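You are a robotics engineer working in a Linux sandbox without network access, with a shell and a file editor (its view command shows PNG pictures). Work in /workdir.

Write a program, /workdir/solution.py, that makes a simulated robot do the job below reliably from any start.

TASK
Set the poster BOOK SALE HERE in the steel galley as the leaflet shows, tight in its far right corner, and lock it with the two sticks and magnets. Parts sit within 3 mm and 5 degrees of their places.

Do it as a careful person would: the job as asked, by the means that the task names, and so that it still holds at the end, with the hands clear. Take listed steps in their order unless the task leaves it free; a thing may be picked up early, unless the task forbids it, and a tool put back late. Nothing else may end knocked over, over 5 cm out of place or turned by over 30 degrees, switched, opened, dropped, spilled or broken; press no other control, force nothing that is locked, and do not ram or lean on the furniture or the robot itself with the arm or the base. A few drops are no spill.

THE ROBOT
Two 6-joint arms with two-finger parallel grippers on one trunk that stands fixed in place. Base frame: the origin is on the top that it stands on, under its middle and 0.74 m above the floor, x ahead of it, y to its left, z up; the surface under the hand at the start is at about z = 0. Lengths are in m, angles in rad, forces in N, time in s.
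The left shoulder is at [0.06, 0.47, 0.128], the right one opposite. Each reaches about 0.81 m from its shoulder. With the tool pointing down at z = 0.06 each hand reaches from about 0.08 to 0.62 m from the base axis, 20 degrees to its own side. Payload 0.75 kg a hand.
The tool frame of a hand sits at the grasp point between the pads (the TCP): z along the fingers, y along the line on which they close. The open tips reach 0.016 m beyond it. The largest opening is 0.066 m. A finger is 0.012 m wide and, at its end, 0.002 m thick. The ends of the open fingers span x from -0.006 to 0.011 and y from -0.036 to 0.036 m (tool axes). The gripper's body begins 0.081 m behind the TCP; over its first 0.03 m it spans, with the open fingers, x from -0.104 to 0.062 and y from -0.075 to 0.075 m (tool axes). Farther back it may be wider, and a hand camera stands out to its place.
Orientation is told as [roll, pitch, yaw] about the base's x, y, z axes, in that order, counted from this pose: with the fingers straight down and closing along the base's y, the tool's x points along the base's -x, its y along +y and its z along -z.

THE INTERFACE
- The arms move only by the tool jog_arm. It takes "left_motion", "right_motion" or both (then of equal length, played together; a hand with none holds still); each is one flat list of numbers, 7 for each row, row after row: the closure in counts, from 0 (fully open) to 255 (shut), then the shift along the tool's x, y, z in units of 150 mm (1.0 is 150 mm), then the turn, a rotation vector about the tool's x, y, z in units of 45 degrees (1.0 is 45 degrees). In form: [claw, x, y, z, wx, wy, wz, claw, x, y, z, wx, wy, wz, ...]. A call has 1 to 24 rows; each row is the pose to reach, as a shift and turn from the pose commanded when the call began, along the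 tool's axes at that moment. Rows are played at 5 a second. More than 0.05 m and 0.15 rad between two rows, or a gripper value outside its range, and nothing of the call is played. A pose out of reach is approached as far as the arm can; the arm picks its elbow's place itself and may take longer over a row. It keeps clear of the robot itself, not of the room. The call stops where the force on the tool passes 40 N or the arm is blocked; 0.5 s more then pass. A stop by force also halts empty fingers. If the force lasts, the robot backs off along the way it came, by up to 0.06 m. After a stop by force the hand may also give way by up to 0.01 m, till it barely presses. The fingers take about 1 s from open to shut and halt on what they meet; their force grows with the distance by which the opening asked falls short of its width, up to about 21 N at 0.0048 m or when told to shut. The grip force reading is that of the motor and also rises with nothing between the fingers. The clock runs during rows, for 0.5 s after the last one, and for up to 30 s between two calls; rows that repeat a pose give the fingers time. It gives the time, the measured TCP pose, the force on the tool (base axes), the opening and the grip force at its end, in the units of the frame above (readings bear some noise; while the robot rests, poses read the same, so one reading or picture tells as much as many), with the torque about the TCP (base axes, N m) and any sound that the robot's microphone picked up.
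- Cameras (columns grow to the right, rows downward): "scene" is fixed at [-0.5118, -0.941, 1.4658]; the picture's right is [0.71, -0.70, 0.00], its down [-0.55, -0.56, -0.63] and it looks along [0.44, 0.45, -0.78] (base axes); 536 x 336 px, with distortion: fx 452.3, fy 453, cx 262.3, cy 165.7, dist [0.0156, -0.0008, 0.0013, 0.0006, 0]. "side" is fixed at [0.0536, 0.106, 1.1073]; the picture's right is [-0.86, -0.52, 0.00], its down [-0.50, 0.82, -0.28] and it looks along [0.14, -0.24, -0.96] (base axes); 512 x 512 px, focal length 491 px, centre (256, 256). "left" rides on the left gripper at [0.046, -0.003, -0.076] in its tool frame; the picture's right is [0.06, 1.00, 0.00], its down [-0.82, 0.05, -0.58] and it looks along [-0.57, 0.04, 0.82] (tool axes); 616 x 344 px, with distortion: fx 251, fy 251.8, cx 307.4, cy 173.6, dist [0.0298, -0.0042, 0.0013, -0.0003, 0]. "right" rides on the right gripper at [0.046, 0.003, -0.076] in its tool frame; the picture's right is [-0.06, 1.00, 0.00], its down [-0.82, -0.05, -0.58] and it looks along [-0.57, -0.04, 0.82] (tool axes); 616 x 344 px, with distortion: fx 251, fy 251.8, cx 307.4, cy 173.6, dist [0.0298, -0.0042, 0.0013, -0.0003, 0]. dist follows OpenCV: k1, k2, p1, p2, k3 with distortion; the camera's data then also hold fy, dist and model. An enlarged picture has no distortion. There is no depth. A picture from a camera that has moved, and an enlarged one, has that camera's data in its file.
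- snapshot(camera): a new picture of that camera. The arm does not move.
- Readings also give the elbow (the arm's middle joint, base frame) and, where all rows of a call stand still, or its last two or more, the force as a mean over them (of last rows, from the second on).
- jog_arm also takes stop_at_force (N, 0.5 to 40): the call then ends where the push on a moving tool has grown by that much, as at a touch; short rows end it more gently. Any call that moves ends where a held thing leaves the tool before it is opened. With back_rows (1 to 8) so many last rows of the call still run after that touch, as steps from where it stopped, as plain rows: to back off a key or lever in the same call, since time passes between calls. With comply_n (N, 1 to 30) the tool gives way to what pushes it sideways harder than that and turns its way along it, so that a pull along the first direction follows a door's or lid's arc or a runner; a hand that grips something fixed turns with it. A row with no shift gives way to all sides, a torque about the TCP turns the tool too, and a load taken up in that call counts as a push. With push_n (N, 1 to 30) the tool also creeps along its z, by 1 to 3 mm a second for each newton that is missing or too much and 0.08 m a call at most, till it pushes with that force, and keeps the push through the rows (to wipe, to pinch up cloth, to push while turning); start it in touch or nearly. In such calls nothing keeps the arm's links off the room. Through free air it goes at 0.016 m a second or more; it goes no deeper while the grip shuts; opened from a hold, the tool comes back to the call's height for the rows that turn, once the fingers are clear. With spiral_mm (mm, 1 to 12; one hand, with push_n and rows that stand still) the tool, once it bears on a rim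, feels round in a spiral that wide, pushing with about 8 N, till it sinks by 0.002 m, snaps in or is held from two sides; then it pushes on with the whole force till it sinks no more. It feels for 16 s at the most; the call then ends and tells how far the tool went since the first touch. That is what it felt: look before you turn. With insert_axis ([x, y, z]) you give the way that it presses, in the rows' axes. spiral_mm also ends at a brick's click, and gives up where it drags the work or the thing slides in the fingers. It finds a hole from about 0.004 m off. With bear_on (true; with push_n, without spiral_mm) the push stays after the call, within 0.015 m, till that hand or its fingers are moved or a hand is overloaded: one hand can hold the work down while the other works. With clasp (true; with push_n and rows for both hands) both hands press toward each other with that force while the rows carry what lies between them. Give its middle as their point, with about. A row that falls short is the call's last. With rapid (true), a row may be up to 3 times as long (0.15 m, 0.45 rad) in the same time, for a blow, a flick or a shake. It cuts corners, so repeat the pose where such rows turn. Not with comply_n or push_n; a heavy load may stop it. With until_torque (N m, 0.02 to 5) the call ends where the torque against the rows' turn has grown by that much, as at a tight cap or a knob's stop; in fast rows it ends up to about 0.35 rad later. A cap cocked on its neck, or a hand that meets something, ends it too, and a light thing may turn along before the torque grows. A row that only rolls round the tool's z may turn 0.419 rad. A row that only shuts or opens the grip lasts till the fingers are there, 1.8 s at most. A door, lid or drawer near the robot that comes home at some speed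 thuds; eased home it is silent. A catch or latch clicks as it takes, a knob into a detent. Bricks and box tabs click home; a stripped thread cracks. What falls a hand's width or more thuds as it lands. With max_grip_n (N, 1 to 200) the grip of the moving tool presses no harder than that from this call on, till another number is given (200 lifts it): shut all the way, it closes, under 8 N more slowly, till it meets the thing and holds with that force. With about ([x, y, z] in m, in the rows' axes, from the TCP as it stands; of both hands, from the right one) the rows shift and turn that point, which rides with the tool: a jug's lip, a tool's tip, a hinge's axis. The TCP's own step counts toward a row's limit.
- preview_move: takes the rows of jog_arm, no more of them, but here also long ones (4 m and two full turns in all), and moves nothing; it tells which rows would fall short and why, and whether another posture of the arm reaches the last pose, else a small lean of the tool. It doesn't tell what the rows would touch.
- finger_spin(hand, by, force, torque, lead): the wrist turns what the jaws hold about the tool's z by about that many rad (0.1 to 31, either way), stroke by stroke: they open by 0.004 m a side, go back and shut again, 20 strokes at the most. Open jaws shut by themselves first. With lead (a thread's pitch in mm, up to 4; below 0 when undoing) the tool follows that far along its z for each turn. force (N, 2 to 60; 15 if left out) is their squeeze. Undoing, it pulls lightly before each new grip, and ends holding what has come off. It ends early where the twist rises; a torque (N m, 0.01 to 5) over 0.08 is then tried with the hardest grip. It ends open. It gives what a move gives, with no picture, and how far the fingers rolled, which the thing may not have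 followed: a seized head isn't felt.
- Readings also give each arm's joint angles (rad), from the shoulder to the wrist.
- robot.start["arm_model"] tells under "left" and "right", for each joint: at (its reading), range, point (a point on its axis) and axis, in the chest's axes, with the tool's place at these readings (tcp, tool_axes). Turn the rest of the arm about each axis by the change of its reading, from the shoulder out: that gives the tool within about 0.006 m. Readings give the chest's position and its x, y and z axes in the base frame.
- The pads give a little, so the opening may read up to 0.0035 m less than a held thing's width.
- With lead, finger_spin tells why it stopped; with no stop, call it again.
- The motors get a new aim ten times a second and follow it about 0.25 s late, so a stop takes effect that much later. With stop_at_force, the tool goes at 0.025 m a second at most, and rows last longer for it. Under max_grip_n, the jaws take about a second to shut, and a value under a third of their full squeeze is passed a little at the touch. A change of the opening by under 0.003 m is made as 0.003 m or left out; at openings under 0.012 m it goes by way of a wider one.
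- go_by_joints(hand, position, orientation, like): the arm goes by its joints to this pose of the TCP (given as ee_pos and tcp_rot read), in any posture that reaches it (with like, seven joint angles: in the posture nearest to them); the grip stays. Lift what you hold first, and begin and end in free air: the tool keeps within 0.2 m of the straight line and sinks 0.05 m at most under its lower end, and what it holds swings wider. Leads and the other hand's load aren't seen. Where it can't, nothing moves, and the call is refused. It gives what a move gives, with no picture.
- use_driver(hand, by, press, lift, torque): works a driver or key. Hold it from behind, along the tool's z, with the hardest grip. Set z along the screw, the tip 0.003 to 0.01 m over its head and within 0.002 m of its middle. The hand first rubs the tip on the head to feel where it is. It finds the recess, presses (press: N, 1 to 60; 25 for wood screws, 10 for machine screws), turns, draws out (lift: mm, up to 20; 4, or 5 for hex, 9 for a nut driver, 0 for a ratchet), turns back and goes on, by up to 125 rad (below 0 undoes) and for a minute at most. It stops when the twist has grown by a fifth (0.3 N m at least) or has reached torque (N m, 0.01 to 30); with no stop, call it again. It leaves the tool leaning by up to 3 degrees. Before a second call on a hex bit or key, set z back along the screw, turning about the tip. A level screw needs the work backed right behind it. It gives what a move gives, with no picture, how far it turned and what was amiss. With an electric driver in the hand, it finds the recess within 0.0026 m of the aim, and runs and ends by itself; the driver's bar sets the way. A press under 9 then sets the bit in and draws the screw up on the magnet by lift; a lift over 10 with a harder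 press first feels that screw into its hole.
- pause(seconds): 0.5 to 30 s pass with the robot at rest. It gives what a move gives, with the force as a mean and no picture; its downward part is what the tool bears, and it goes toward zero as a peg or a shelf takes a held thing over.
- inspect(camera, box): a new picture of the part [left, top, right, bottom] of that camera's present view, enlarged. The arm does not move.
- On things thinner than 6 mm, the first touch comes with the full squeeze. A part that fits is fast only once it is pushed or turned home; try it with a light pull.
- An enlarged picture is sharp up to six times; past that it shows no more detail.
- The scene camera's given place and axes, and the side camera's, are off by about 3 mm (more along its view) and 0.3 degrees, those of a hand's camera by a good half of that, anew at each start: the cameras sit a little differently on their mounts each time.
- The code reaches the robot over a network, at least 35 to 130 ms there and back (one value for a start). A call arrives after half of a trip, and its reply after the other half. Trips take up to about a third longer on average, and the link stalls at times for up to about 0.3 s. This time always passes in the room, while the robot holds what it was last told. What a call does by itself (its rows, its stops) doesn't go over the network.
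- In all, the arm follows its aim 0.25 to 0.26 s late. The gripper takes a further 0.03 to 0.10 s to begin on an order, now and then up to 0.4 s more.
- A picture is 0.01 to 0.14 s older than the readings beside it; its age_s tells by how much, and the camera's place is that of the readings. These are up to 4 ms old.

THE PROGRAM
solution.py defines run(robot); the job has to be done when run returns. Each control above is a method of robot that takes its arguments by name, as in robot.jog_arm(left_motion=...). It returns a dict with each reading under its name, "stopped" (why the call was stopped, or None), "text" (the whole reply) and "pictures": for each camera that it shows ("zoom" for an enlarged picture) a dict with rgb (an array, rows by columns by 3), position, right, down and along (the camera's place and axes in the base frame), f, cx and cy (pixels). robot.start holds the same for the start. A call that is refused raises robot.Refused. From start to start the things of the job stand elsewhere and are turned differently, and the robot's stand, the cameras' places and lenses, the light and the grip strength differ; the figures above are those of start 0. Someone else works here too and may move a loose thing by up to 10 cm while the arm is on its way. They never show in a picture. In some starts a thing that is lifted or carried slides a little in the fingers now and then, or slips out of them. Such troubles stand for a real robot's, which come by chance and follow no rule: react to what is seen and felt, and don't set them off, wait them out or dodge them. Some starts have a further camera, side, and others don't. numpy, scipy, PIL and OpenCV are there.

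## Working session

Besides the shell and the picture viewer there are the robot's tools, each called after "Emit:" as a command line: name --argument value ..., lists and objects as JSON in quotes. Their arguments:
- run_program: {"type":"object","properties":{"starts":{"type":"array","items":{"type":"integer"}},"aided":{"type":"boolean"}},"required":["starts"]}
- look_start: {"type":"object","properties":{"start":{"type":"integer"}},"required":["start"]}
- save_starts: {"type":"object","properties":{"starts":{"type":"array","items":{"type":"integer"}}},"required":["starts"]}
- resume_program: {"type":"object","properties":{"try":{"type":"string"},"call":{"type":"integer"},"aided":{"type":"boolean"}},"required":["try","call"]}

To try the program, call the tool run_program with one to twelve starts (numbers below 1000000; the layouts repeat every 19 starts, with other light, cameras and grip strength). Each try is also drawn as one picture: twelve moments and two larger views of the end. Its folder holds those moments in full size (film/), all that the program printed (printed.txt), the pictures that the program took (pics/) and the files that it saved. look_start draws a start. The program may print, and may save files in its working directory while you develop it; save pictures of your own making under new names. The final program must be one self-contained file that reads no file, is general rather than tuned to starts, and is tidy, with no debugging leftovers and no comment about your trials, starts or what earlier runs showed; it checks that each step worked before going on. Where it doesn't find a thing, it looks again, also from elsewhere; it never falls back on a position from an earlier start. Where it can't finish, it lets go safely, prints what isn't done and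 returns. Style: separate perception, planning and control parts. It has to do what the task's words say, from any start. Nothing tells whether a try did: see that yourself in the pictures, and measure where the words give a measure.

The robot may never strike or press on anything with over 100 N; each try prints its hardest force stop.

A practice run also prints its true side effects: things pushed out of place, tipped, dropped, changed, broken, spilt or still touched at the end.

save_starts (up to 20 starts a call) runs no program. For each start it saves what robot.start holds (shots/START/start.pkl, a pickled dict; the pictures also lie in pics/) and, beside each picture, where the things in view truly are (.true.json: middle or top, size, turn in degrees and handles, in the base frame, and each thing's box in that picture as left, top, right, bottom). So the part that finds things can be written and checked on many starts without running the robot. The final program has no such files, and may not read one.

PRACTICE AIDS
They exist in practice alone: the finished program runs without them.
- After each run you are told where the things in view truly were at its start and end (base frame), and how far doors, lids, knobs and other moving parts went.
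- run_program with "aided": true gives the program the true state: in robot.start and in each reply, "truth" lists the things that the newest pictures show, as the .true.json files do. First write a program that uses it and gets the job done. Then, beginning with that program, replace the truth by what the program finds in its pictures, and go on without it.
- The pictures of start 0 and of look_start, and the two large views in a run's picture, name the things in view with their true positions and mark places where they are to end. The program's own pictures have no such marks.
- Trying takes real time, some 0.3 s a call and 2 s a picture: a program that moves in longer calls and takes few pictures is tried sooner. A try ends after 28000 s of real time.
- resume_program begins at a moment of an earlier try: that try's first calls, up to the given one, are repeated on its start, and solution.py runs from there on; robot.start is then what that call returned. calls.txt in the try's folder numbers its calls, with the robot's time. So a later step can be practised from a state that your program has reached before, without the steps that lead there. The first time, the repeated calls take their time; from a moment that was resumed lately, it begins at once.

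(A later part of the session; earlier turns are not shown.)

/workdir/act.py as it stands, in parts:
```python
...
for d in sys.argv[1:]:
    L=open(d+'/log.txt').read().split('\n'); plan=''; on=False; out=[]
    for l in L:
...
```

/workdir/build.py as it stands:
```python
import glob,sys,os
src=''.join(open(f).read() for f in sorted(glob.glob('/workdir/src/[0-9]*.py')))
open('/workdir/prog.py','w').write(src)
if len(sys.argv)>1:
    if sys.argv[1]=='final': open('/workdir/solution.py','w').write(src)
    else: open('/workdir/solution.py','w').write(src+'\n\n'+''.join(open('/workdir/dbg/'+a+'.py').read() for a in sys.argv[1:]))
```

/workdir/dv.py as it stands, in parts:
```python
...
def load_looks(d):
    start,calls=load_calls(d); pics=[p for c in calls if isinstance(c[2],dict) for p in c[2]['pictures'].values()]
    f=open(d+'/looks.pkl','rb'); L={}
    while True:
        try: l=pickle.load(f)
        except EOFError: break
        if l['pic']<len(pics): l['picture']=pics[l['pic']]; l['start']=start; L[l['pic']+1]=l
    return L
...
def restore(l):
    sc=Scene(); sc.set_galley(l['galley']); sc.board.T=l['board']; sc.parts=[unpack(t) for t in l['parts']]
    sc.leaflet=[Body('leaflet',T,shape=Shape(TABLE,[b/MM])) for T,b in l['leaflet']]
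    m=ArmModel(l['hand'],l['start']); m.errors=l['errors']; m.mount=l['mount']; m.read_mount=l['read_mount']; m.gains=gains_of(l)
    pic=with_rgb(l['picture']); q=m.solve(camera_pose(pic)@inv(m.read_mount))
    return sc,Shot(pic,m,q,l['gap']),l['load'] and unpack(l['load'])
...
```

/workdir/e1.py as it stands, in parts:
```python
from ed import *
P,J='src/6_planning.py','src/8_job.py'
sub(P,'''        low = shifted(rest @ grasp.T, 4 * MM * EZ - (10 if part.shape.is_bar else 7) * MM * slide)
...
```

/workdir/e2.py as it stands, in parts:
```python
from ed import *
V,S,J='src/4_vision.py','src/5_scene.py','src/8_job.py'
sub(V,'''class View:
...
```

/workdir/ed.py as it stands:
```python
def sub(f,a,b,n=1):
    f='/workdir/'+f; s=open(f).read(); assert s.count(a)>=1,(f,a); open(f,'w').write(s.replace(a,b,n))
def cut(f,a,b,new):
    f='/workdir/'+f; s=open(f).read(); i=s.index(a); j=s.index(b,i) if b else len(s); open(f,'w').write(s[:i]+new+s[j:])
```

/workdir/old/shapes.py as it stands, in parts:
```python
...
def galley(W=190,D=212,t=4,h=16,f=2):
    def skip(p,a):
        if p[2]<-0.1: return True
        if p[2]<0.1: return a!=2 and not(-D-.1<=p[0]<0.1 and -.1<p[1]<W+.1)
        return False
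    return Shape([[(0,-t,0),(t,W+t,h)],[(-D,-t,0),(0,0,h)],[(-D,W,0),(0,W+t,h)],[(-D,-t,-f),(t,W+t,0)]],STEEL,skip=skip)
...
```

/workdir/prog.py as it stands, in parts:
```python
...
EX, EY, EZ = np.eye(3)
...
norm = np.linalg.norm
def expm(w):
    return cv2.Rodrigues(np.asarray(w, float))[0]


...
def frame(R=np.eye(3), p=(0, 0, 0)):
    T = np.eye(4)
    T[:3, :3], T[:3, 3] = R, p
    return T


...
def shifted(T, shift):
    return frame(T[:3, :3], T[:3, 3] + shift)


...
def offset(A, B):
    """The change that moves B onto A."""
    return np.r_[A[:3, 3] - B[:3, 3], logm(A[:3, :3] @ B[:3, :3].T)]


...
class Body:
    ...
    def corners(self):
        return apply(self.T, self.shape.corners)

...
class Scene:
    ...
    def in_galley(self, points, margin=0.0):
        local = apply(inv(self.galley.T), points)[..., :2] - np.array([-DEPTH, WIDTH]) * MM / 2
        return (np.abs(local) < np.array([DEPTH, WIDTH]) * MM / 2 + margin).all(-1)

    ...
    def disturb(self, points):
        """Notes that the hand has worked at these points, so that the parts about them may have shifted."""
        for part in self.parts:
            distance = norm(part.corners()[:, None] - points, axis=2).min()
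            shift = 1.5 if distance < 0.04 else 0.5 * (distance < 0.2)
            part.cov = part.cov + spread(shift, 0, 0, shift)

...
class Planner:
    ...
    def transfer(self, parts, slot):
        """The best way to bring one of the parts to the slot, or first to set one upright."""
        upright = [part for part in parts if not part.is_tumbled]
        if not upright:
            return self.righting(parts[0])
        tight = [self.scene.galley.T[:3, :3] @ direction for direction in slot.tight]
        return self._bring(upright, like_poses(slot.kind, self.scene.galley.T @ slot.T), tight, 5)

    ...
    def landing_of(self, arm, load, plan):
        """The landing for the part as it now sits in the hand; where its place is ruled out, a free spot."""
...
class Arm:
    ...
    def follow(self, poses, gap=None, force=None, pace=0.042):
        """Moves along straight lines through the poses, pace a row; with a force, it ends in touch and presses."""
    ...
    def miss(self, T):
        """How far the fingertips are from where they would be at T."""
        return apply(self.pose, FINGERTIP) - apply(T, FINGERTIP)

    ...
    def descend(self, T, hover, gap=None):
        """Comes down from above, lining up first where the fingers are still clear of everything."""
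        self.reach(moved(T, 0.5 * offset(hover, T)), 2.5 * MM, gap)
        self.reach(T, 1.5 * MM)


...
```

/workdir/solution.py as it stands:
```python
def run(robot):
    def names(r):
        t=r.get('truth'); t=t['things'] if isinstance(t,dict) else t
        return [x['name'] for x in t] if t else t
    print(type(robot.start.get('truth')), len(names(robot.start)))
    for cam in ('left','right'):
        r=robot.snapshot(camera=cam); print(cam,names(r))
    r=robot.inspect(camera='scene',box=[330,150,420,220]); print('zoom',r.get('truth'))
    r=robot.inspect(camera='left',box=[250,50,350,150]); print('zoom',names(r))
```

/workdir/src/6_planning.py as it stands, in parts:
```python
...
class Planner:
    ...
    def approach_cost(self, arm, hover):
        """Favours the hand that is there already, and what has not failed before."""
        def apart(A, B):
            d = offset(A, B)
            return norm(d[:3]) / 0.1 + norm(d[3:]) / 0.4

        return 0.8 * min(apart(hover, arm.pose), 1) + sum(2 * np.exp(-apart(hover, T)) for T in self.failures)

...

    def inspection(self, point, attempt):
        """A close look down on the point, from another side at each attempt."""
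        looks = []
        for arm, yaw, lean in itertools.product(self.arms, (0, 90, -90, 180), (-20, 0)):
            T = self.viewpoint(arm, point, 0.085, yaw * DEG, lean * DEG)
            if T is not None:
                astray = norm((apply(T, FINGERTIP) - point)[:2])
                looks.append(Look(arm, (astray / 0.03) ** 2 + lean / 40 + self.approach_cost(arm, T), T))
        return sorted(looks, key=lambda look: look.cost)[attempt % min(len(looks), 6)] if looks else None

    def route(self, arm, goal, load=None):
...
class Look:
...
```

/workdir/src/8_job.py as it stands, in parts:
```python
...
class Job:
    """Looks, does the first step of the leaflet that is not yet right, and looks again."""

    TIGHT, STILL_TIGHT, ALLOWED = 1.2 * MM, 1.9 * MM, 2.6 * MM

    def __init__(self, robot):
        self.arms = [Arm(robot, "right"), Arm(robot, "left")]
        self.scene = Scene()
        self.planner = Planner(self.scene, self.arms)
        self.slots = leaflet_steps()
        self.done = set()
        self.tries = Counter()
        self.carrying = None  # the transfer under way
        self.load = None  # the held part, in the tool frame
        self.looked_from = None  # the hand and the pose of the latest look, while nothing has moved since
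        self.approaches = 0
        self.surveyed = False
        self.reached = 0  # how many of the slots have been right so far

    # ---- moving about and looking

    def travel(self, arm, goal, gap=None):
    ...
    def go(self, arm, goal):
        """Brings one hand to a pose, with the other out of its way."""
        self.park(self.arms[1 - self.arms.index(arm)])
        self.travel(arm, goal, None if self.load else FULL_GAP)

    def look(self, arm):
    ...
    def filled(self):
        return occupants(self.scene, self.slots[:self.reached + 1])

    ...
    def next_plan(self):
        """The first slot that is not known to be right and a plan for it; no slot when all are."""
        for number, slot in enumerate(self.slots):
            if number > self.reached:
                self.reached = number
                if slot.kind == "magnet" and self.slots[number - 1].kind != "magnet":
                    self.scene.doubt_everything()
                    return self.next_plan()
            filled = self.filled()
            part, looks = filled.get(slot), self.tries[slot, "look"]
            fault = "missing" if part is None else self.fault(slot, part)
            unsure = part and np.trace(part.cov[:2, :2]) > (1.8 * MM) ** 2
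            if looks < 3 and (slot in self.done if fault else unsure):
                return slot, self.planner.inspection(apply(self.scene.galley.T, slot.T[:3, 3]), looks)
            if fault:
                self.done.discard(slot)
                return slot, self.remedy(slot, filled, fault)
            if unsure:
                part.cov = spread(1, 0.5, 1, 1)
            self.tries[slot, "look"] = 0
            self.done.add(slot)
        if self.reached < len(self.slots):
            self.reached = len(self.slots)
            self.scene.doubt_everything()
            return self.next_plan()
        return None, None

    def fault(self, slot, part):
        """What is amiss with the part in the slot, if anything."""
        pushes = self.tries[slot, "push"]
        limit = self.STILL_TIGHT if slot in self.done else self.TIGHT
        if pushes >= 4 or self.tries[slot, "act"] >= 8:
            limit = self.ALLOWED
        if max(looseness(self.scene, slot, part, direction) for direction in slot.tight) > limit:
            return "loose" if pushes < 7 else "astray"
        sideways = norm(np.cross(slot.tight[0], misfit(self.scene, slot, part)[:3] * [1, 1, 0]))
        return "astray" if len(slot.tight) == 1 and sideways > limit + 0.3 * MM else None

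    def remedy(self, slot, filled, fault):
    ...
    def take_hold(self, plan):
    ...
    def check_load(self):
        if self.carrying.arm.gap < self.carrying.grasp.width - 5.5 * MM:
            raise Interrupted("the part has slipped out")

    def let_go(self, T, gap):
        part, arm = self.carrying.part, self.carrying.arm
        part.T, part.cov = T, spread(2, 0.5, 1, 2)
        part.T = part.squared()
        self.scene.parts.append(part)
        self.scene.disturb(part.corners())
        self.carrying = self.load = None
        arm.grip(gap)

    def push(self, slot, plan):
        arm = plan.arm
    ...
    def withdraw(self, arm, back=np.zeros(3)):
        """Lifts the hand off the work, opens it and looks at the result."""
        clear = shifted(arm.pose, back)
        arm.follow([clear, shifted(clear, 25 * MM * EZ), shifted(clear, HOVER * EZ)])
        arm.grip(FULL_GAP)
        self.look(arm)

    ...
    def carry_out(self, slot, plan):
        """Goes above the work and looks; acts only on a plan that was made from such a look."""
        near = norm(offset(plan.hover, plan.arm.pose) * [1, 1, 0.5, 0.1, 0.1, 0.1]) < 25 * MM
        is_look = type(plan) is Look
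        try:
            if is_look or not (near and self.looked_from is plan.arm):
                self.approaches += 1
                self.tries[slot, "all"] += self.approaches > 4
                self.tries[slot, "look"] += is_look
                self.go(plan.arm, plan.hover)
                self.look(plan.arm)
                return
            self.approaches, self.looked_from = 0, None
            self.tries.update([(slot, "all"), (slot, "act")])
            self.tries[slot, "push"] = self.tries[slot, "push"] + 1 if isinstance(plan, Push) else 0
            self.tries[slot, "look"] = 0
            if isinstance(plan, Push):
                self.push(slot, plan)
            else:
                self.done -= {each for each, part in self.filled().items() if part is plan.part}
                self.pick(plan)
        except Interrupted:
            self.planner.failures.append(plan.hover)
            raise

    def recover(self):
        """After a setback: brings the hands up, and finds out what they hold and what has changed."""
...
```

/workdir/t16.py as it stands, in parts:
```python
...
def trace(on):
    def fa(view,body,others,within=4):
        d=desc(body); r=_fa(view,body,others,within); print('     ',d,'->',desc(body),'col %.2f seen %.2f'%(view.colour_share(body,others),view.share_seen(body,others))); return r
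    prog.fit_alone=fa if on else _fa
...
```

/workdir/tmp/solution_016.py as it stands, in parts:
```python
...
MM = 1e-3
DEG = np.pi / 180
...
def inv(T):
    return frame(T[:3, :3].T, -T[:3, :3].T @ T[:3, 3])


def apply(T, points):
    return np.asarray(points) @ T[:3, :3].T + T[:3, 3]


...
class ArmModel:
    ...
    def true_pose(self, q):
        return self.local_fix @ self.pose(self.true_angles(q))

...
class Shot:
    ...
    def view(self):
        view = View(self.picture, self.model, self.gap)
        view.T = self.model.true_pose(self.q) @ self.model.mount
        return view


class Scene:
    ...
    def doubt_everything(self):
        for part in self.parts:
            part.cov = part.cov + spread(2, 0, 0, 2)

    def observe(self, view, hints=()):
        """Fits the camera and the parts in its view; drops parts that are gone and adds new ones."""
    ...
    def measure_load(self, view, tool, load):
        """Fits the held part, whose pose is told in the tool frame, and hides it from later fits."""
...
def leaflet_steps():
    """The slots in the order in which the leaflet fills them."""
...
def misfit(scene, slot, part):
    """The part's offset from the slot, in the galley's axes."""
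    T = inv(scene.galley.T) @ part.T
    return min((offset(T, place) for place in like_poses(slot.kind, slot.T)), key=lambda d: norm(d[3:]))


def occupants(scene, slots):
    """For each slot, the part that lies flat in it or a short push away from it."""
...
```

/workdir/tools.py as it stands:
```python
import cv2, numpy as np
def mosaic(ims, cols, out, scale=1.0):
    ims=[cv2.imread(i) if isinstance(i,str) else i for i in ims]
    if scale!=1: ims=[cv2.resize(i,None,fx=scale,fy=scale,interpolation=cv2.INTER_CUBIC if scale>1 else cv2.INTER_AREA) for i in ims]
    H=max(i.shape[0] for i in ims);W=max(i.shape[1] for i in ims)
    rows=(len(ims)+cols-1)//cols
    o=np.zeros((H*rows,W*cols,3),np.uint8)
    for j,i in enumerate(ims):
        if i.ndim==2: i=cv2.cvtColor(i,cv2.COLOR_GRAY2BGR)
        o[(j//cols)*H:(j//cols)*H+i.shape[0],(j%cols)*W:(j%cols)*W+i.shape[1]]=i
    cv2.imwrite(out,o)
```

```bash
cd /workdir && cp tmp/solution_016.py solution.py && sed -n '/^def load_looks/,/^def desc/p' dv.py; cat > fm.py <<'E'
# fm.py run... : fresh fit of sticks and magnets at every look of the magnet phase
from dv import *
import re
for r in sys.argv[1:]:
    d=glob.glob('runs/'+r)[0]; L=load_looks(d); print('==',r); sl=leaflet_steps()
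    acts={}; last=None
    for line in open(d+'/log.txt'):
        m=re.match(r'\[\d+ p(\d+)',line)
        if not m: continue
        if ' plan ' in line: last=re.sub(r' cost.*','',line.split(' plan ')[1].strip())
        if ' grip 0 ' in line: acts.setdefault(int(m[1]),[]).append('PICK '+last)
        elif ' F gap' in line: acts.setdefault(int(m[1]),[]).append('PRESS '+last)
    on=False
    for n,l in L.items():
        sc,shot,load=restore(l); v=shot.view()
        on=on or (load and load.kind=='magnet')
        if not on: continue
        if load: sc.measure_load(v,shot.model.true_pose(shot.q),load)
        for _ in range(3): sc.doubt_everything()
        E=v.T; sc.observe(v); F=v.T@inv(E); p0=apply(sc.galley.T,[-.1,.08,0])
        f=occupants(sc,sl)
        print(n,l['hand'][0],'fix',((apply(F,p0)-p0)*1e3).round(1)[:2],*['%s %.1f %.1f %.0f;'%(k.name[4:10],*misfit(sc,k,f[k])[:2]*1e3,misfit(sc,k,f[k])[5]/DEG) for k in sl[-5:] if k in f and np.trace(f[k].cov[:2,:2])<(1.3*MM)**2])
        for a in acts.get(n+1,[]): print('      ',a)
E
python fm.py '016*74'
```

```text
def load_looks(d):
    start,calls=load_calls(d); pics=[p for c in calls if isinstance(c[2],dict) for p in c[2]['pictures'].values()]
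    f=open(d+'/looks.pkl','rb'); L={}
    while True:
        try: l=pickle.load(f)
        except EOFError: break
        if l['pic']<len(pics): l['picture']=pics[l['pic']]; l['start']=start; L[l['pic']+1]=l
    return L
_G={}
def gains_of(l):
    if 'gains' in l: return l['gains']
    key=(os.path.dirname(l['picture']['file']),l['hand'])
    if key not in _G: _G[key]=colour_gains([{'rgb':cv2.imread(f)[:,:,::-1]} for f in sorted(glob.glob(key[0]+'/*_%s.png'%key[1]))[1:10]])
    return _G[key]
def unpack(t):
    b=Body(t[0],t[1],t[2]); b.belief=t[3]; b.score=t[4]; b.sharpest=t[5] if len(t)>5 else 1; return b
def restore(l):
    sc=Scene(); sc.set_galley(l['galley']); sc.board.T=l['board']; sc.parts=[unpack(t) for t in l['parts']]
    sc.leaflet=[Body('leaflet',T,shape=Shape(TABLE,[b/MM])) for T,b in l['leaflet']]
    m=ArmModel(l['hand'],l['start']); m.errors=l['errors']; m.mount=l['mount']; m.read_mount=l['read_mount']; m.gains=gains_of(l)
    pic=with_rgb(l['picture']); q=m.solve(camera_pose(pic)@inv(m.read_mount))
    return sc,Shot(pic,m,q,l['gap']),l['load'] and unpack(l['load'])
def redo(l):
    sc,shot,load=restore(l); v=shot.view(); tool=shot.model.true_pose(shot.q); extra=[]
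    if load: 
        free=v.free.copy(); sc.measure_load(v,tool,load)
    sc.observe(v)
    if load: v.free=free; extra=[Body(load.kind,v.T@inv(shot.model.mount)@load.T)]
    return sc,v,extra
def desc(p): return '%s(%s y%.0f t%.0f s%.2f b%.1f)'%(p.kind,' '.join('%.0f'%v for v in p.centre*1e3),yaw_of(p.T)/DEG,tilt_of(p.T)/DEG,p.score,p.belief)
== 016*74
125 r fix [0.1 1.4]
       PICK the foot magnet FETCH right
126 r fix [-0.4  1.9] er 4 ( -0.5 0.4 -0; foot s -0.1 0.0 -0; foot m -0.9 -1.2 -2;
       PRESS the foot magnet FETCH right
127 r fix [0.  1.5]
       PICK the foot magnet FETCH right
128 r fix [-0.4  1.3] er 4 ( -1.2 2.3 -0; foot s -0.9 1.7 -0; foot m -1.1 -1.4 -0;
       PRESS the foot magnet FETCH right
129 r fix [-0.2  0.2]
130 r fix [-0.2  1.2] er 4 ( -1.1 2.1 -0; foot s -0.7 1.5 -0; foot m -0.8 0.2 0;
       PICK the side magnet FETCH left
131 l fix [1.8 2. ]
       PRESS the side magnet FETCH left
132 l fix [-0.8  0.8]
133 l fix [-1.3  1.5] er 4 ( -0.4 0.4 0; side s -0.1 0.2 -0; side m 1.7 0.2 0;
134 r fix [-2.6  0.2] er 4 ( 0.1 -0.1 -0; foot s -0.5 -0.6 -1;
       PICK the side magnet FETCH left
135 l fix [-1.1  1.6] er 4 ( -0.4 0.3 0; side s -0.1 0.2 -0; side m 1.7 0.4 -0;
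       PRESS the side magnet FETCH left
136 l fix [-1.1  1.8]
137 l fix [-1.2  2.3] er 4 ( -0.7 0.2 0; side s -0.5 -0.2 -1; side m 2.5 0.2 -0;
138 r fix [-2.8  1.1] er 4 ( -0.2 -0.2 -0; foot s -0.6 -0.6 -0;
       PICK the side magnet FETCH left
139 l fix [-1.   2.4] er 4 ( -0.6 0.1 0; side s -0.7 -0.2 -1; side m 2.7 0.3 -1;
       PRESS the side magnet FETCH left
140 l fix [-1.   2.3]
141 l fix [-0.8  2.9] er 4 ( -1.1 0.3 0; side s -0.8 -0.1 -0; side m 4.2 0.8 -1;
142 r fix [-2.3  1.5] er 4 ( -0.8 -0.1 0; foot s -0.8 3.0 -0;
143 r fix [-3.1  1.6] er 4 ( -1.5 -0.4 0; foot s -1.1 -0.3 0; foot m -1.7 -0.9 0;
       PICK the side magnet FETCH left
144 l fix [-0.9  2.9] er 4 ( -1.4 0.3 1; side s -0.8 -0.2 -0; side m 3.8 0.8 -1;
       PRESS the side magnet FETCH left
145 l fix [-0.7  2.1]
146 l fix [-1.2  2.9] er 4 ( -2.5 0.1 0; side s -0.1 0.1 -0; side m 2.2 0.0 1;
147 r fix [-2.9  1.2] foot s -2.4 2.8 -0;
148 r fix [-2.9  1.6] er 4 ( -2.2 -0.3 -0; foot s -2.5 3.1 -0; side s -0.1 0.3 0;
149 r fix [-3.7  1.5] foot s -2.8 2.7 0;
150 r fix [-3.2  1.5] foot s -2.4 2.9 -0;
151 r fix [-0.3  1.5] er 4 ( -2.4 0.3 -0; foot s -2.7 2.6 -0; side s -0.3 0.1 0;
152 r fix [-0.6  0.1] er 4 ( -1.3 -0.3 0;
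       PRESS letter 1 (H) of HERE PUSH right
153 r fix [-0.6 -0.7]
154 r fix [-1.5 -0.3]
155 r fix [-3.1  1.4] er 4 ( -0.1 -0.2 0; foot s -0.2 2.9 -0;
156 r fix [-3.5  1.5] er 4 ( -0.4 -0.3 0; foot s -0.1 -0.3 0;
157 r fix [-0.2  1.9] er 4 ( -0.4 0.1 0; foot s -0.2 3.3 0; side s -0.6 -0.2 -1;
158 l fix [0.1 2.3] er 4 ( -0.4 0.4 0; foot s -0.1 3.5 0; side s -0.6 0.2 -0;
       PRESS the foot stick PUSH left
159 l fix [-2.   0.4] er 4 ( -0.4 -0.4 0; side s -0.6 0.0 0; foot m -3.5 -1.3 0;
160 l fix [-2.1  0.1] er 4 ( -0.5 -0.6 0; side s -0.6 0.1 1;
161 r fix [-0.3  2.1] er 4 ( -0.3 0.1 -0; foot s 0.6 -0.1 0; foot m -2.9 1.8 0;
162 r fix [-3.7  1.3] er 4 ( -1.0 -0.7 0; foot s -0.2 -0.0 0; foot m -3.3 1.2 0;
163 l fix [-0.1  2.7] er 4 ( -0.5 0.7 -0; foot s 0.3 0.3 0; foot m -3.1 2.4 -0;
       PICK the foot magnet FETCH right
164 r fix [-3.9  1. ] er 4 ( -1.0 -0.8 0; foot s 0.1 0.1 0; foot m -3.2 0.4 0;
       PRESS the foot magnet FETCH right
165 r fix [-3.4  0.8]
166 r fix [-3.3  1.1] foot s -0.6 -0.1 0; foot m -0.6 0.6 0;
167 l fix [1.  2.6] er 4 ( 0.1 0.5 -0; foot s -0.0 3.2 0; side s -3.3 0.5 -0;
168 l fix [1.4 2.3] er 4 ( 0.1 0.3 0; side s -3.3 0.9 -1; side m 3.3 3.3 0;
169 r fix [-1.7  2. ] er 4 ( 0.4 -0.2 0; side s -3.3 0.0 -1; side m 3.5 3.2 -1;
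170 r fix [-0.2  3.6] er 4 ( 0.1 0.4 -0; foot s 0.4 3.4 0; side s -3.2 0.7 -1; side m 3.5 3.7 0;
171 r fix [0.4 2.5] er 4 ( -0.4 0.3 0; foot s -0.2 2.9 -0; side s -3.7 0.5 -1; foot m -0.5 2.1 -0;
172 r fix [-2.9  2.1] er 4 ( -0.6 0.1 0; foot s -0.3 -0.3 -0; foot m -0.8 1.8 0;
173 l fix [0.5 3.3] er 4 ( -0.4 0.8 0; foot s -0.1 3.2 -0; side s -4.2 0.9 -1; foot m -0.7 2.4 -0;
       PRESS the foot stick PUSH left
174 l fix [-1.1  0.7] er 4 ( -0.3 -0.1 0; foot s -0.0 3.0 0; side s -3.8 0.5 -0; foot m -0.7 -0.7 0;
175 l fix [-1.  1.] er 4 ( -0.3 -0.1 1; foot s -0.1 -0.6 0; side s -1.1 0.5 -0; foot m -0.8 -0.7 0;
       PICK the side magnet FETCH left
176 l fix [0. 3.] er 4 ( -0.3 0.3 0; side s -0.7 0.7 -0; side m 2.4 3.4 -1;
177 l fix [-0.1  3.2]
       PRESS the side magnet FETCH left
178 l fix [-1.1  3.8]
179 l fix [-1.6  4.3] er 4 ( -0.6 0.3 0; side s -0.2 0.1 -0; side m -0.2 0.3 -1;
180 r fix [-3.3  2.8] er 4 ( 0.0 -0.2 -0; foot s -0.5 -1.0 -0;
181 r fix [-3.2  3. ]
182 r fix [-3.3  2.2] er 4 ( -0.2 -0.9 0;
183 r fix [-3.1  2.6] er 4 ( -0.0 -0.7 0; side s 0.2 -0.7 0; side m 1.0 0.0 -0;
184 r fix [-0.6  3.5] er 4 ( -0.6 -0.2 -0; foot m -2.7 2.5 -0;
185 r fix [-3.9  2.6] er 4 ( -0.9 -0.9 0; foot m -3.0 1.9 -0;
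186 l fix [-0.4  4. ] er 4 ( -0.8 0.4 -1; foot s -0.3 0.3 -0; foot m -3.0 3.2 -0;
       PICK the foot magnet FETCH right
187 r fix [-0.9  3.6] er 4 ( -0.8 -0.0 -0;
       PRESS the foot magnet FETCH right
188 r fix [-0.5  3.1]
189 r fix [-1.   4.2] er 4 ( -0.7 0.4 0; foot s -0.2 -0.1 -0; foot m -0.3 0.6 -0;
```

```bash
cd /workdir && cat see.py | head -40; RAW=only S=1 python see.py 016_start74 171 172 173 174 | tail -5
```

```text
# see.py rundir n[:x0,y0,x1,y1] ...   env RAW=1 adds the raw crop, S=scale, C=cols
from dv import *
L=load_looks(glob.glob('runs/'+sys.argv[1])[0]); ims=[]; S=float(os.environ.get('S',1.5))
for a in sys.argv[2:]:
    n,*c=a.split(':'); sc,v,extra=redo(L[int(n)]); print(n,occ(sc))
    sc_=int(np.ceil(S)); 
    for bodies in ([[]] if os.environ.get('RAW') else [])+([] if os.environ.get('RAW')=='only' else [[sc.galley,sc.board]+[p for p in sc.parts if v.share_seen(p)>0.05]+extra]):
        im=draw(v,bodies,[sc.chocks()],sc_,tint=not c)
        if c: x0,y0,x1,y1=[int(u)*sc_ for u in c[0].split(',')]; im=im[y0:y1,x0:x1]
        im=cv2.resize(im,None,fx=S/sc_,fy=S/sc_,interpolation=cv2.INTER_AREA); cv2.putText(im,n,(4,16),0,.6,(255,255,0),2); ims.append(im)
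mosaic(ims,int(os.environ.get('C',2)),'tmp/a.png')
171 B -0.1 -0.4 0.1 s0.90; O -0.2 -0.5 -0.3 s0.97; O -0.0 -0.5 -0.2 s0.97; K 0.2 -0.3 -0.2 s0.94; stri 0.6 0.3 -0.1 s0.92; S -0.2 -0.3 -0.1 s0.97; A -0.2 -0.3 -0.1 s0.95; L -0.2 -0.3 -0.1 s0.99; E -0.0 -0.1 -0.0 s0.96; stri 0.0 0.1 0.0 s0.89; H -0.3 -0.1 -0.2 s0.98; E -0.4 0.0 -0.1 s0.98; R -0.2 0.0 0.1 s0.91; E -0.1 0.1 0.0 s0.96; foot -0.1 2.3 -0.0 s0.95; side -3.3 0.5 -0.7 s0.90; magn -0.4 1.4 0.0 s0.76; magn 3.3 3.3 -0.1 s0.85;
172 B -0.1 -0.4 0.1 s0.90; O -0.2 -0.5 -0.2 s0.90; O -0.1 -0.5 -0.1 s0.96; K 0.2 -0.3 -0.2 s0.94; stri 0.6 0.3 -0.1 s0.92; S -0.2 -0.3 -0.1 s0.97; A -0.3 -0.3 -0.1 s0.96; L -0.3 -0.3 -0.1 s0.96; E -0.0 -0.1 -0.0 s0.96; stri 0.3 -0.0 0.0 s0.89; H -0.3 0.0 -0.2 s0.90; E -0.3 0.1 -0.1 s0.96; R -0.3 0.0 0.1 s0.91; E -0.1 0.1 0.0 s0.95; foot -0.1 2.5 -0.0 s0.90; side -3.3 0.5 -0.7 s0.90; magn -0.5 1.6 0.0 s0.76; magn 3.3 3.3 -0.1 s0.85;
173 B -0.1 -0.4 0.1 s0.90; O -0.2 -0.5 -0.3 s0.96; O -0.1 -0.5 -0.2 s0.97; K 0.2 -0.3 -0.2 s0.94; stri 0.6 0.3 -0.1 s0.92; S -0.2 -0.3 -0.0 s0.98; A -0.3 -0.3 -0.1 s0.94; L -0.3 -0.3 -0.0 s1.00; E -0.0 -0.1 -0.0 s0.96; stri 0.5 0.2 -0.0 s0.91; H -0.3 0.0 -0.2 s0.96; E -0.3 0.1 -0.1 s0.97; R -0.3 0.0 -0.0 s0.91; E -0.2 0.2 0.1 s0.96; foot -0.0 2.6 -0.1 s0.97; side -3.4 0.5 -0.7 s0.86; magn -0.5 1.7 -0.0 s0.80; magn 3.3 3.3 -0.1 s0.85;
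174 B -0.1 -0.4 0.1 s0.90; O -0.2 -0.5 -0.3 s0.96; O -0.1 -0.5 -0.2 s0.97; K 0.2 -0.3 -0.2 s0.90; stri 0.6 0.3 -0.1 s0.92; S -0.2 -0.3 -0.0 s0.79; A -0.3 -0.3 -0.1 s0.72; L -0.3 -0.3 -0.0 s1.00; E -0.0 -0.1 -0.0 s0.93; stri 0.6 0.3 -0.0 s0.89; H -0.3 0.0 -0.2 s0.77; E -0.3 0.1 -0.1 s0.98; R -0.3 0.0 -0.0 s0.95; E -0.2 0.2 0.1 s0.96; foot -0.0 2.7 -0.0 s0.92; side -3.6 0.6 -0.6 s0.86; magn -0.6 1.5 0.0 s0.85; magn 3.5 3.2 -0.1 s0.74;
```

View /workdir/tmp/a.png

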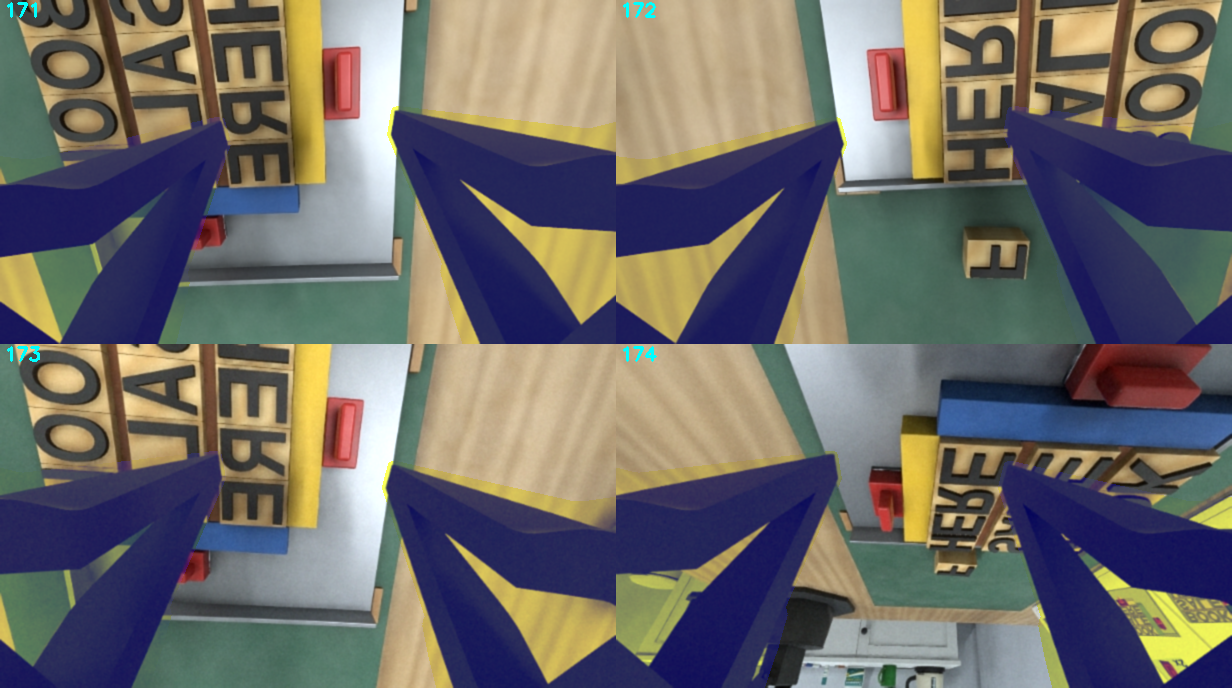

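```bash
cd /workdir && python - <<'E'
from ed import *
J='src/8_job.py'; P='src/6_planning.py'
sub(J,"""        self.reached = 0  # how many of the slots have been right so far
""","""        self.reached = 0  # how many of the slots have been right so far
        self.looks = []  # the poses of the inspections since the hands last touched anything
        self.rounds = 0  # how often the finished work has been gone over since then
""")
sub(J,"""                return slot, self.planner.inspection(apply(self.scene.galley.T, slot.T[:3, 3]), looks)
""","""                return slot, self.planner.inspection(apply(self.scene.galley.T, slot.T[:3, 3]), self.looks)
""")
sub(J,"""        if self.reached < len(self.slots):
            self.reached = len(self.slots)
            self.scene.doubt_everything()
""","""        if self.rounds < 2:
            self.rounds += 1
            self.scene.doubt_everything()
""")
sub(J,"""        sideways = norm(np.cross(slot.tight[0], misfit(self.scene, slot, part)[:3] * [1, 1, 0]))
        return "astray" if len(slot.tight) == 1 and sideways > limit + 0.3 * MM else None
""","""        near = max(limit, self.NEAR + 0.2 * MM * (slot in self.done))
        return "astray" if len(slot.tight) == 1 and norm(misfit(self.scene, slot, part)[:2]) > near else None
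""")
sub(J,"""    TIGHT, STILL_TIGHT, ALLOWED = 1.2 * MM, 1.9 * MM, 2.6 * MM
""","""    TIGHT, STILL_TIGHT, NEAR, ALLOWED = np.array([1.2, 1.9, 2.1, 2.6]) * MM
""")
sub(J,"""        self.scene.disturb(part.corners())
        self.carrying = self.load = None
""","""        self.scene.disturb(part.corners())
        if part.kind == "magnet":
            self.scene.doubt_everything()  # a magnet's snap can jolt the whole galley
        self.carrying = self.load = None
""")
sub(J,"""                self.tries[slot, "look"] += is_look
""","""                self.tries[slot, "look"] += is_look
                self.looks += [plan.hover] * is_look
""")
sub(J,"""            self.approaches, self.looked_from = 0, None
""","""            self.approaches, self.looked_from, self.looks, self.rounds = 0, None, [], 0
""")
sub(P,'''    def inspection(self, point, attempt):
        """A close look down on the point, from another side at each attempt."""
''','''    def inspection(self, point, earlier):
        """A close look down on the point, from another side than the earlier looks."""
''')
sub(P,"""                looks.append(Look(arm, (astray / 0.03) ** 2 + lean / 40 + self.approach_cost(arm, T), T))
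        return sorted(looks, key=lambda look: look.cost)[attempt % min(len(looks), 6)] if looks else None
""","""                repeats = sum(2 * np.exp(-norm(offset(T, other) * [10, 10, 10, 1, 1, 1])) for other in earlier)
                looks.append(Look(arm, (astray / 0.03) ** 2 + lean / 40 + repeats + self.approach_cost(arm, T), T))
        return min(looks, key=lambda look: look.cost, default=None)
""")
E
grep -n "approaches" src/8_job.py
```

```text
26:        self.approaches = 0
322:                self.approaches += 1
323:                self.tries[slot, "all"] += self.approaches > 4
329:            self.approaches, self.looked_from, self.looks, self.rounds = 0, None, [], 0
```

```bash
cd /workdir && python - <<'E'
from ed import *
J='src/8_job.py'
sub(J,"""        if part.kind == "magnet":
            self.scene.doubt_everything()  # a magnet's snap can jolt the whole galley
""","")
sub(J,"""                if slot.kind == "magnet" and self.slots[number - 1].kind != "magnet":
""","""                if slot.kind == "magnet":
""")
sub(J,"""        is_look = type(plan) is Look
        try:
            if is_look or not (near and self.looked_from is plan.arm):
                self.approaches += 1
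                self.tries[slot, "all"] += self.approaches > 4
                self.tries[slot, "look"] += is_look
                self.looks += [plan.hover] * is_look
                self.go(plan.arm, plan.hover)
                self.look(plan.arm)
                return
            self.approaches, self.looked_from, self.looks, self.rounds = 0, None, [], 0
            self.tries.update([(slot, "all"), (slot, "act")])
            self.tries[slot, "push"] = self.tries[slot, "push"] + 1 if isinstance(plan, Push) else 0
            self.tries[slot, "look"] = 0
            if isinstance(plan, Push):
                self.push(slot, plan)
            else:
                self.done -= {each for each, part in self.filled().items() if part is plan.part}
                self.pick(plan)
        except Interrupted:
            self.planner.failures.append(plan.hover)
            raise
""","""        try:
            if type(plan) is Look:
                self.tries[slot, "look"] += 1
                self.looks.append(plan.hover)
            elif near and self.looked_from is plan.arm:
                self.act(slot, plan)
                return
            else:
                self.approaches += 1
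                self.tries[slot, "all"] += self.approaches > 4
            self.go(plan.arm, plan.hover)
            self.look(plan.arm)
        except Interrupted:
            self.planner.failures.append(plan.hover)
            raise

    def act(self, slot, plan):
        self.approaches, self.looked_from, self.looks, self.rounds = 0, None, [], 0
        self.tries.update([(slot, "all"), (slot, "act")])
        self.tries[slot, "push"] = self.tries[slot, "push"] + 1 if isinstance(plan, Push) else 0
        self.tries[slot, "look"] = 0
        if isinstance(plan, Push):
            self.push(slot, plan)
        else:
            self.done -= {each for each, part in self.filled().items() if part is plan.part}
            self.pick(plan)
""")
E
cat > dbg/mag.py <<'E'
# aided experiment: which motion shifts the parts; forced nudges with variants
import random as _rnd
MAG=open('mag.txt','w')
STATE=SimpleNamespace(prev=None,forced=0,up='A',down='a',rng=_rnd.Random(_os.getcwd()),job=None)
def probe(tag):
    t=REC.r.snapshot(camera='scene')['truth']; t=t['things'] if isinstance(t,dict) else t
    now=[(x['name'],np.array(x['centre'])*1e3) for x in t]; out=[]
    if STATE.prev:
        for n,c in now:
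            same=[c0 for n0,c0 in STATE.prev if n0==n and norm(c0-c)<12]
            if same and STATE.job.scene.in_galley(c/1e3):
                d=(c-min(same,key=lambda c0:norm(c0-c))).round().astype(int)
                if d.any(): out.append('%s%s'%(n.split()[1][:4],tuple(d.tolist())))
    STATE.prev=now+[(n0,c0) for n0,c0 in (STATE.prev or []) if not any(n==n0 and norm(c0-c)<12 for n,c in now)]
    print('[%d p%d]'%(REC.n,REC.npic),tag,*out,file=MAG,flush=True)
_pick=Job.pick
def pick(s,plan):
    STATE.job=s
    if not (plan.part.kind=='magnet' and s.scene.in_galley(plan.part.centre)): return _pick(s,plan)
    arm=plan.arm; probe('before')
    arm.descend(plan.part.T@plan.grasp.T,plan.hover,plan.gap); s.take_hold(plan); probe('gripped')
    s.scene.parts.remove(plan.part)
    v=STATE.rng.choice('ABC'); T=arm.pose
    if v=='B': arm.follow([shifted(T,16*MM*EZ)],pace=1.5*MM)
    if v=='C':
        M=plan.part.T; sg=STATE.rng.choice((1,-1)); edge=M@frame(p=np.array([20*sg,0,-14])*MM)
        arm.follow([edge@frame(expm(sg*a*DEG*EY))@inv(edge)@T for a in range(2,16,2)])
    arm.follow([plan.hover]); probe('LIFT '+v+' '+arm.hand)
Job.pick=pick
_deliver=Job.deliver
def deliver(s):
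    if s.load.kind!='magnet' or not s.carrying.tight: return _deliver(s)
    plan,load,arm=s.carrying,s.load,s.carrying.arm
    for attempt in range(4):
        landing=s.planner.landing_of(arm,load,plan)
        if attempt and norm(offset(landing.hover,arm.pose)*[1,1,.5,.1,.1,.1])<15*MM: break
        s.go(arm,landing.hover); s.check_load(); grasped=load.T; s.look(arm)
        if plan.is_nudge and norm(offset(load.T,grasped)*[1,1,1,.05,.05,.05])<5*MM: load.T=grasped
    plan.setbacks+=1
    probe('hover'); arm.descend(landing.low,landing.hover); s.check_load(); probe('low')
    v=STATE.rng.choice('ab'); way=[shifted(landing.home,h*MM*EZ) for h in (2.5,-2)]
    if v=='a': arm.follow(way,force=landing.slide-EZ,pace=6*MM)
    else:
        arm.follow(way[:1],pace=6*MM); probe('slid')
        arm.follow(way[1:],force=landing.slide-EZ,pace=0.6*MM)
    probe('DOWN '+v+' '+arm.hand+' miss %s'%(arm.miss(way[1])*1e3))
    s.let_go(landing.rest,landing.gap); probe('opened'); s.withdraw(arm); probe('withdrawn')
Job.deliver=deliver
_np2=Job.next_plan
def next_plan2(s):
    if STATE.forced<7 and s.rounds==0 and s.reached==len(s.slots)-1 and STATE.prev and s.slots[-1] in s.filled() and s.slots[-2] in s.filled():
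        slot=s.slots[-2+STATE.forced%2]; return slot,s.planner.transfer([s.filled()[slot]],slot)
    return _np2(s)
Job.next_plan=next_plan2
_act=Job.act
def act(s,slot,plan):
    if s.reached==len(s.slots)-1 and s.slots[-1] in s.filled() and STATE.forced<7:
        STATE.forced+=1; _act(s,slot,plan); s.tries[slot,'act']=s.tries[slot,'all']=0
    else: _act(s,slot,plan)
Job.act=act
E
python build.py rec full mag && (cd tmp && python -c "
import sys; sys.path.insert(0,'..'); import solution")
```

```text
(no output)
```

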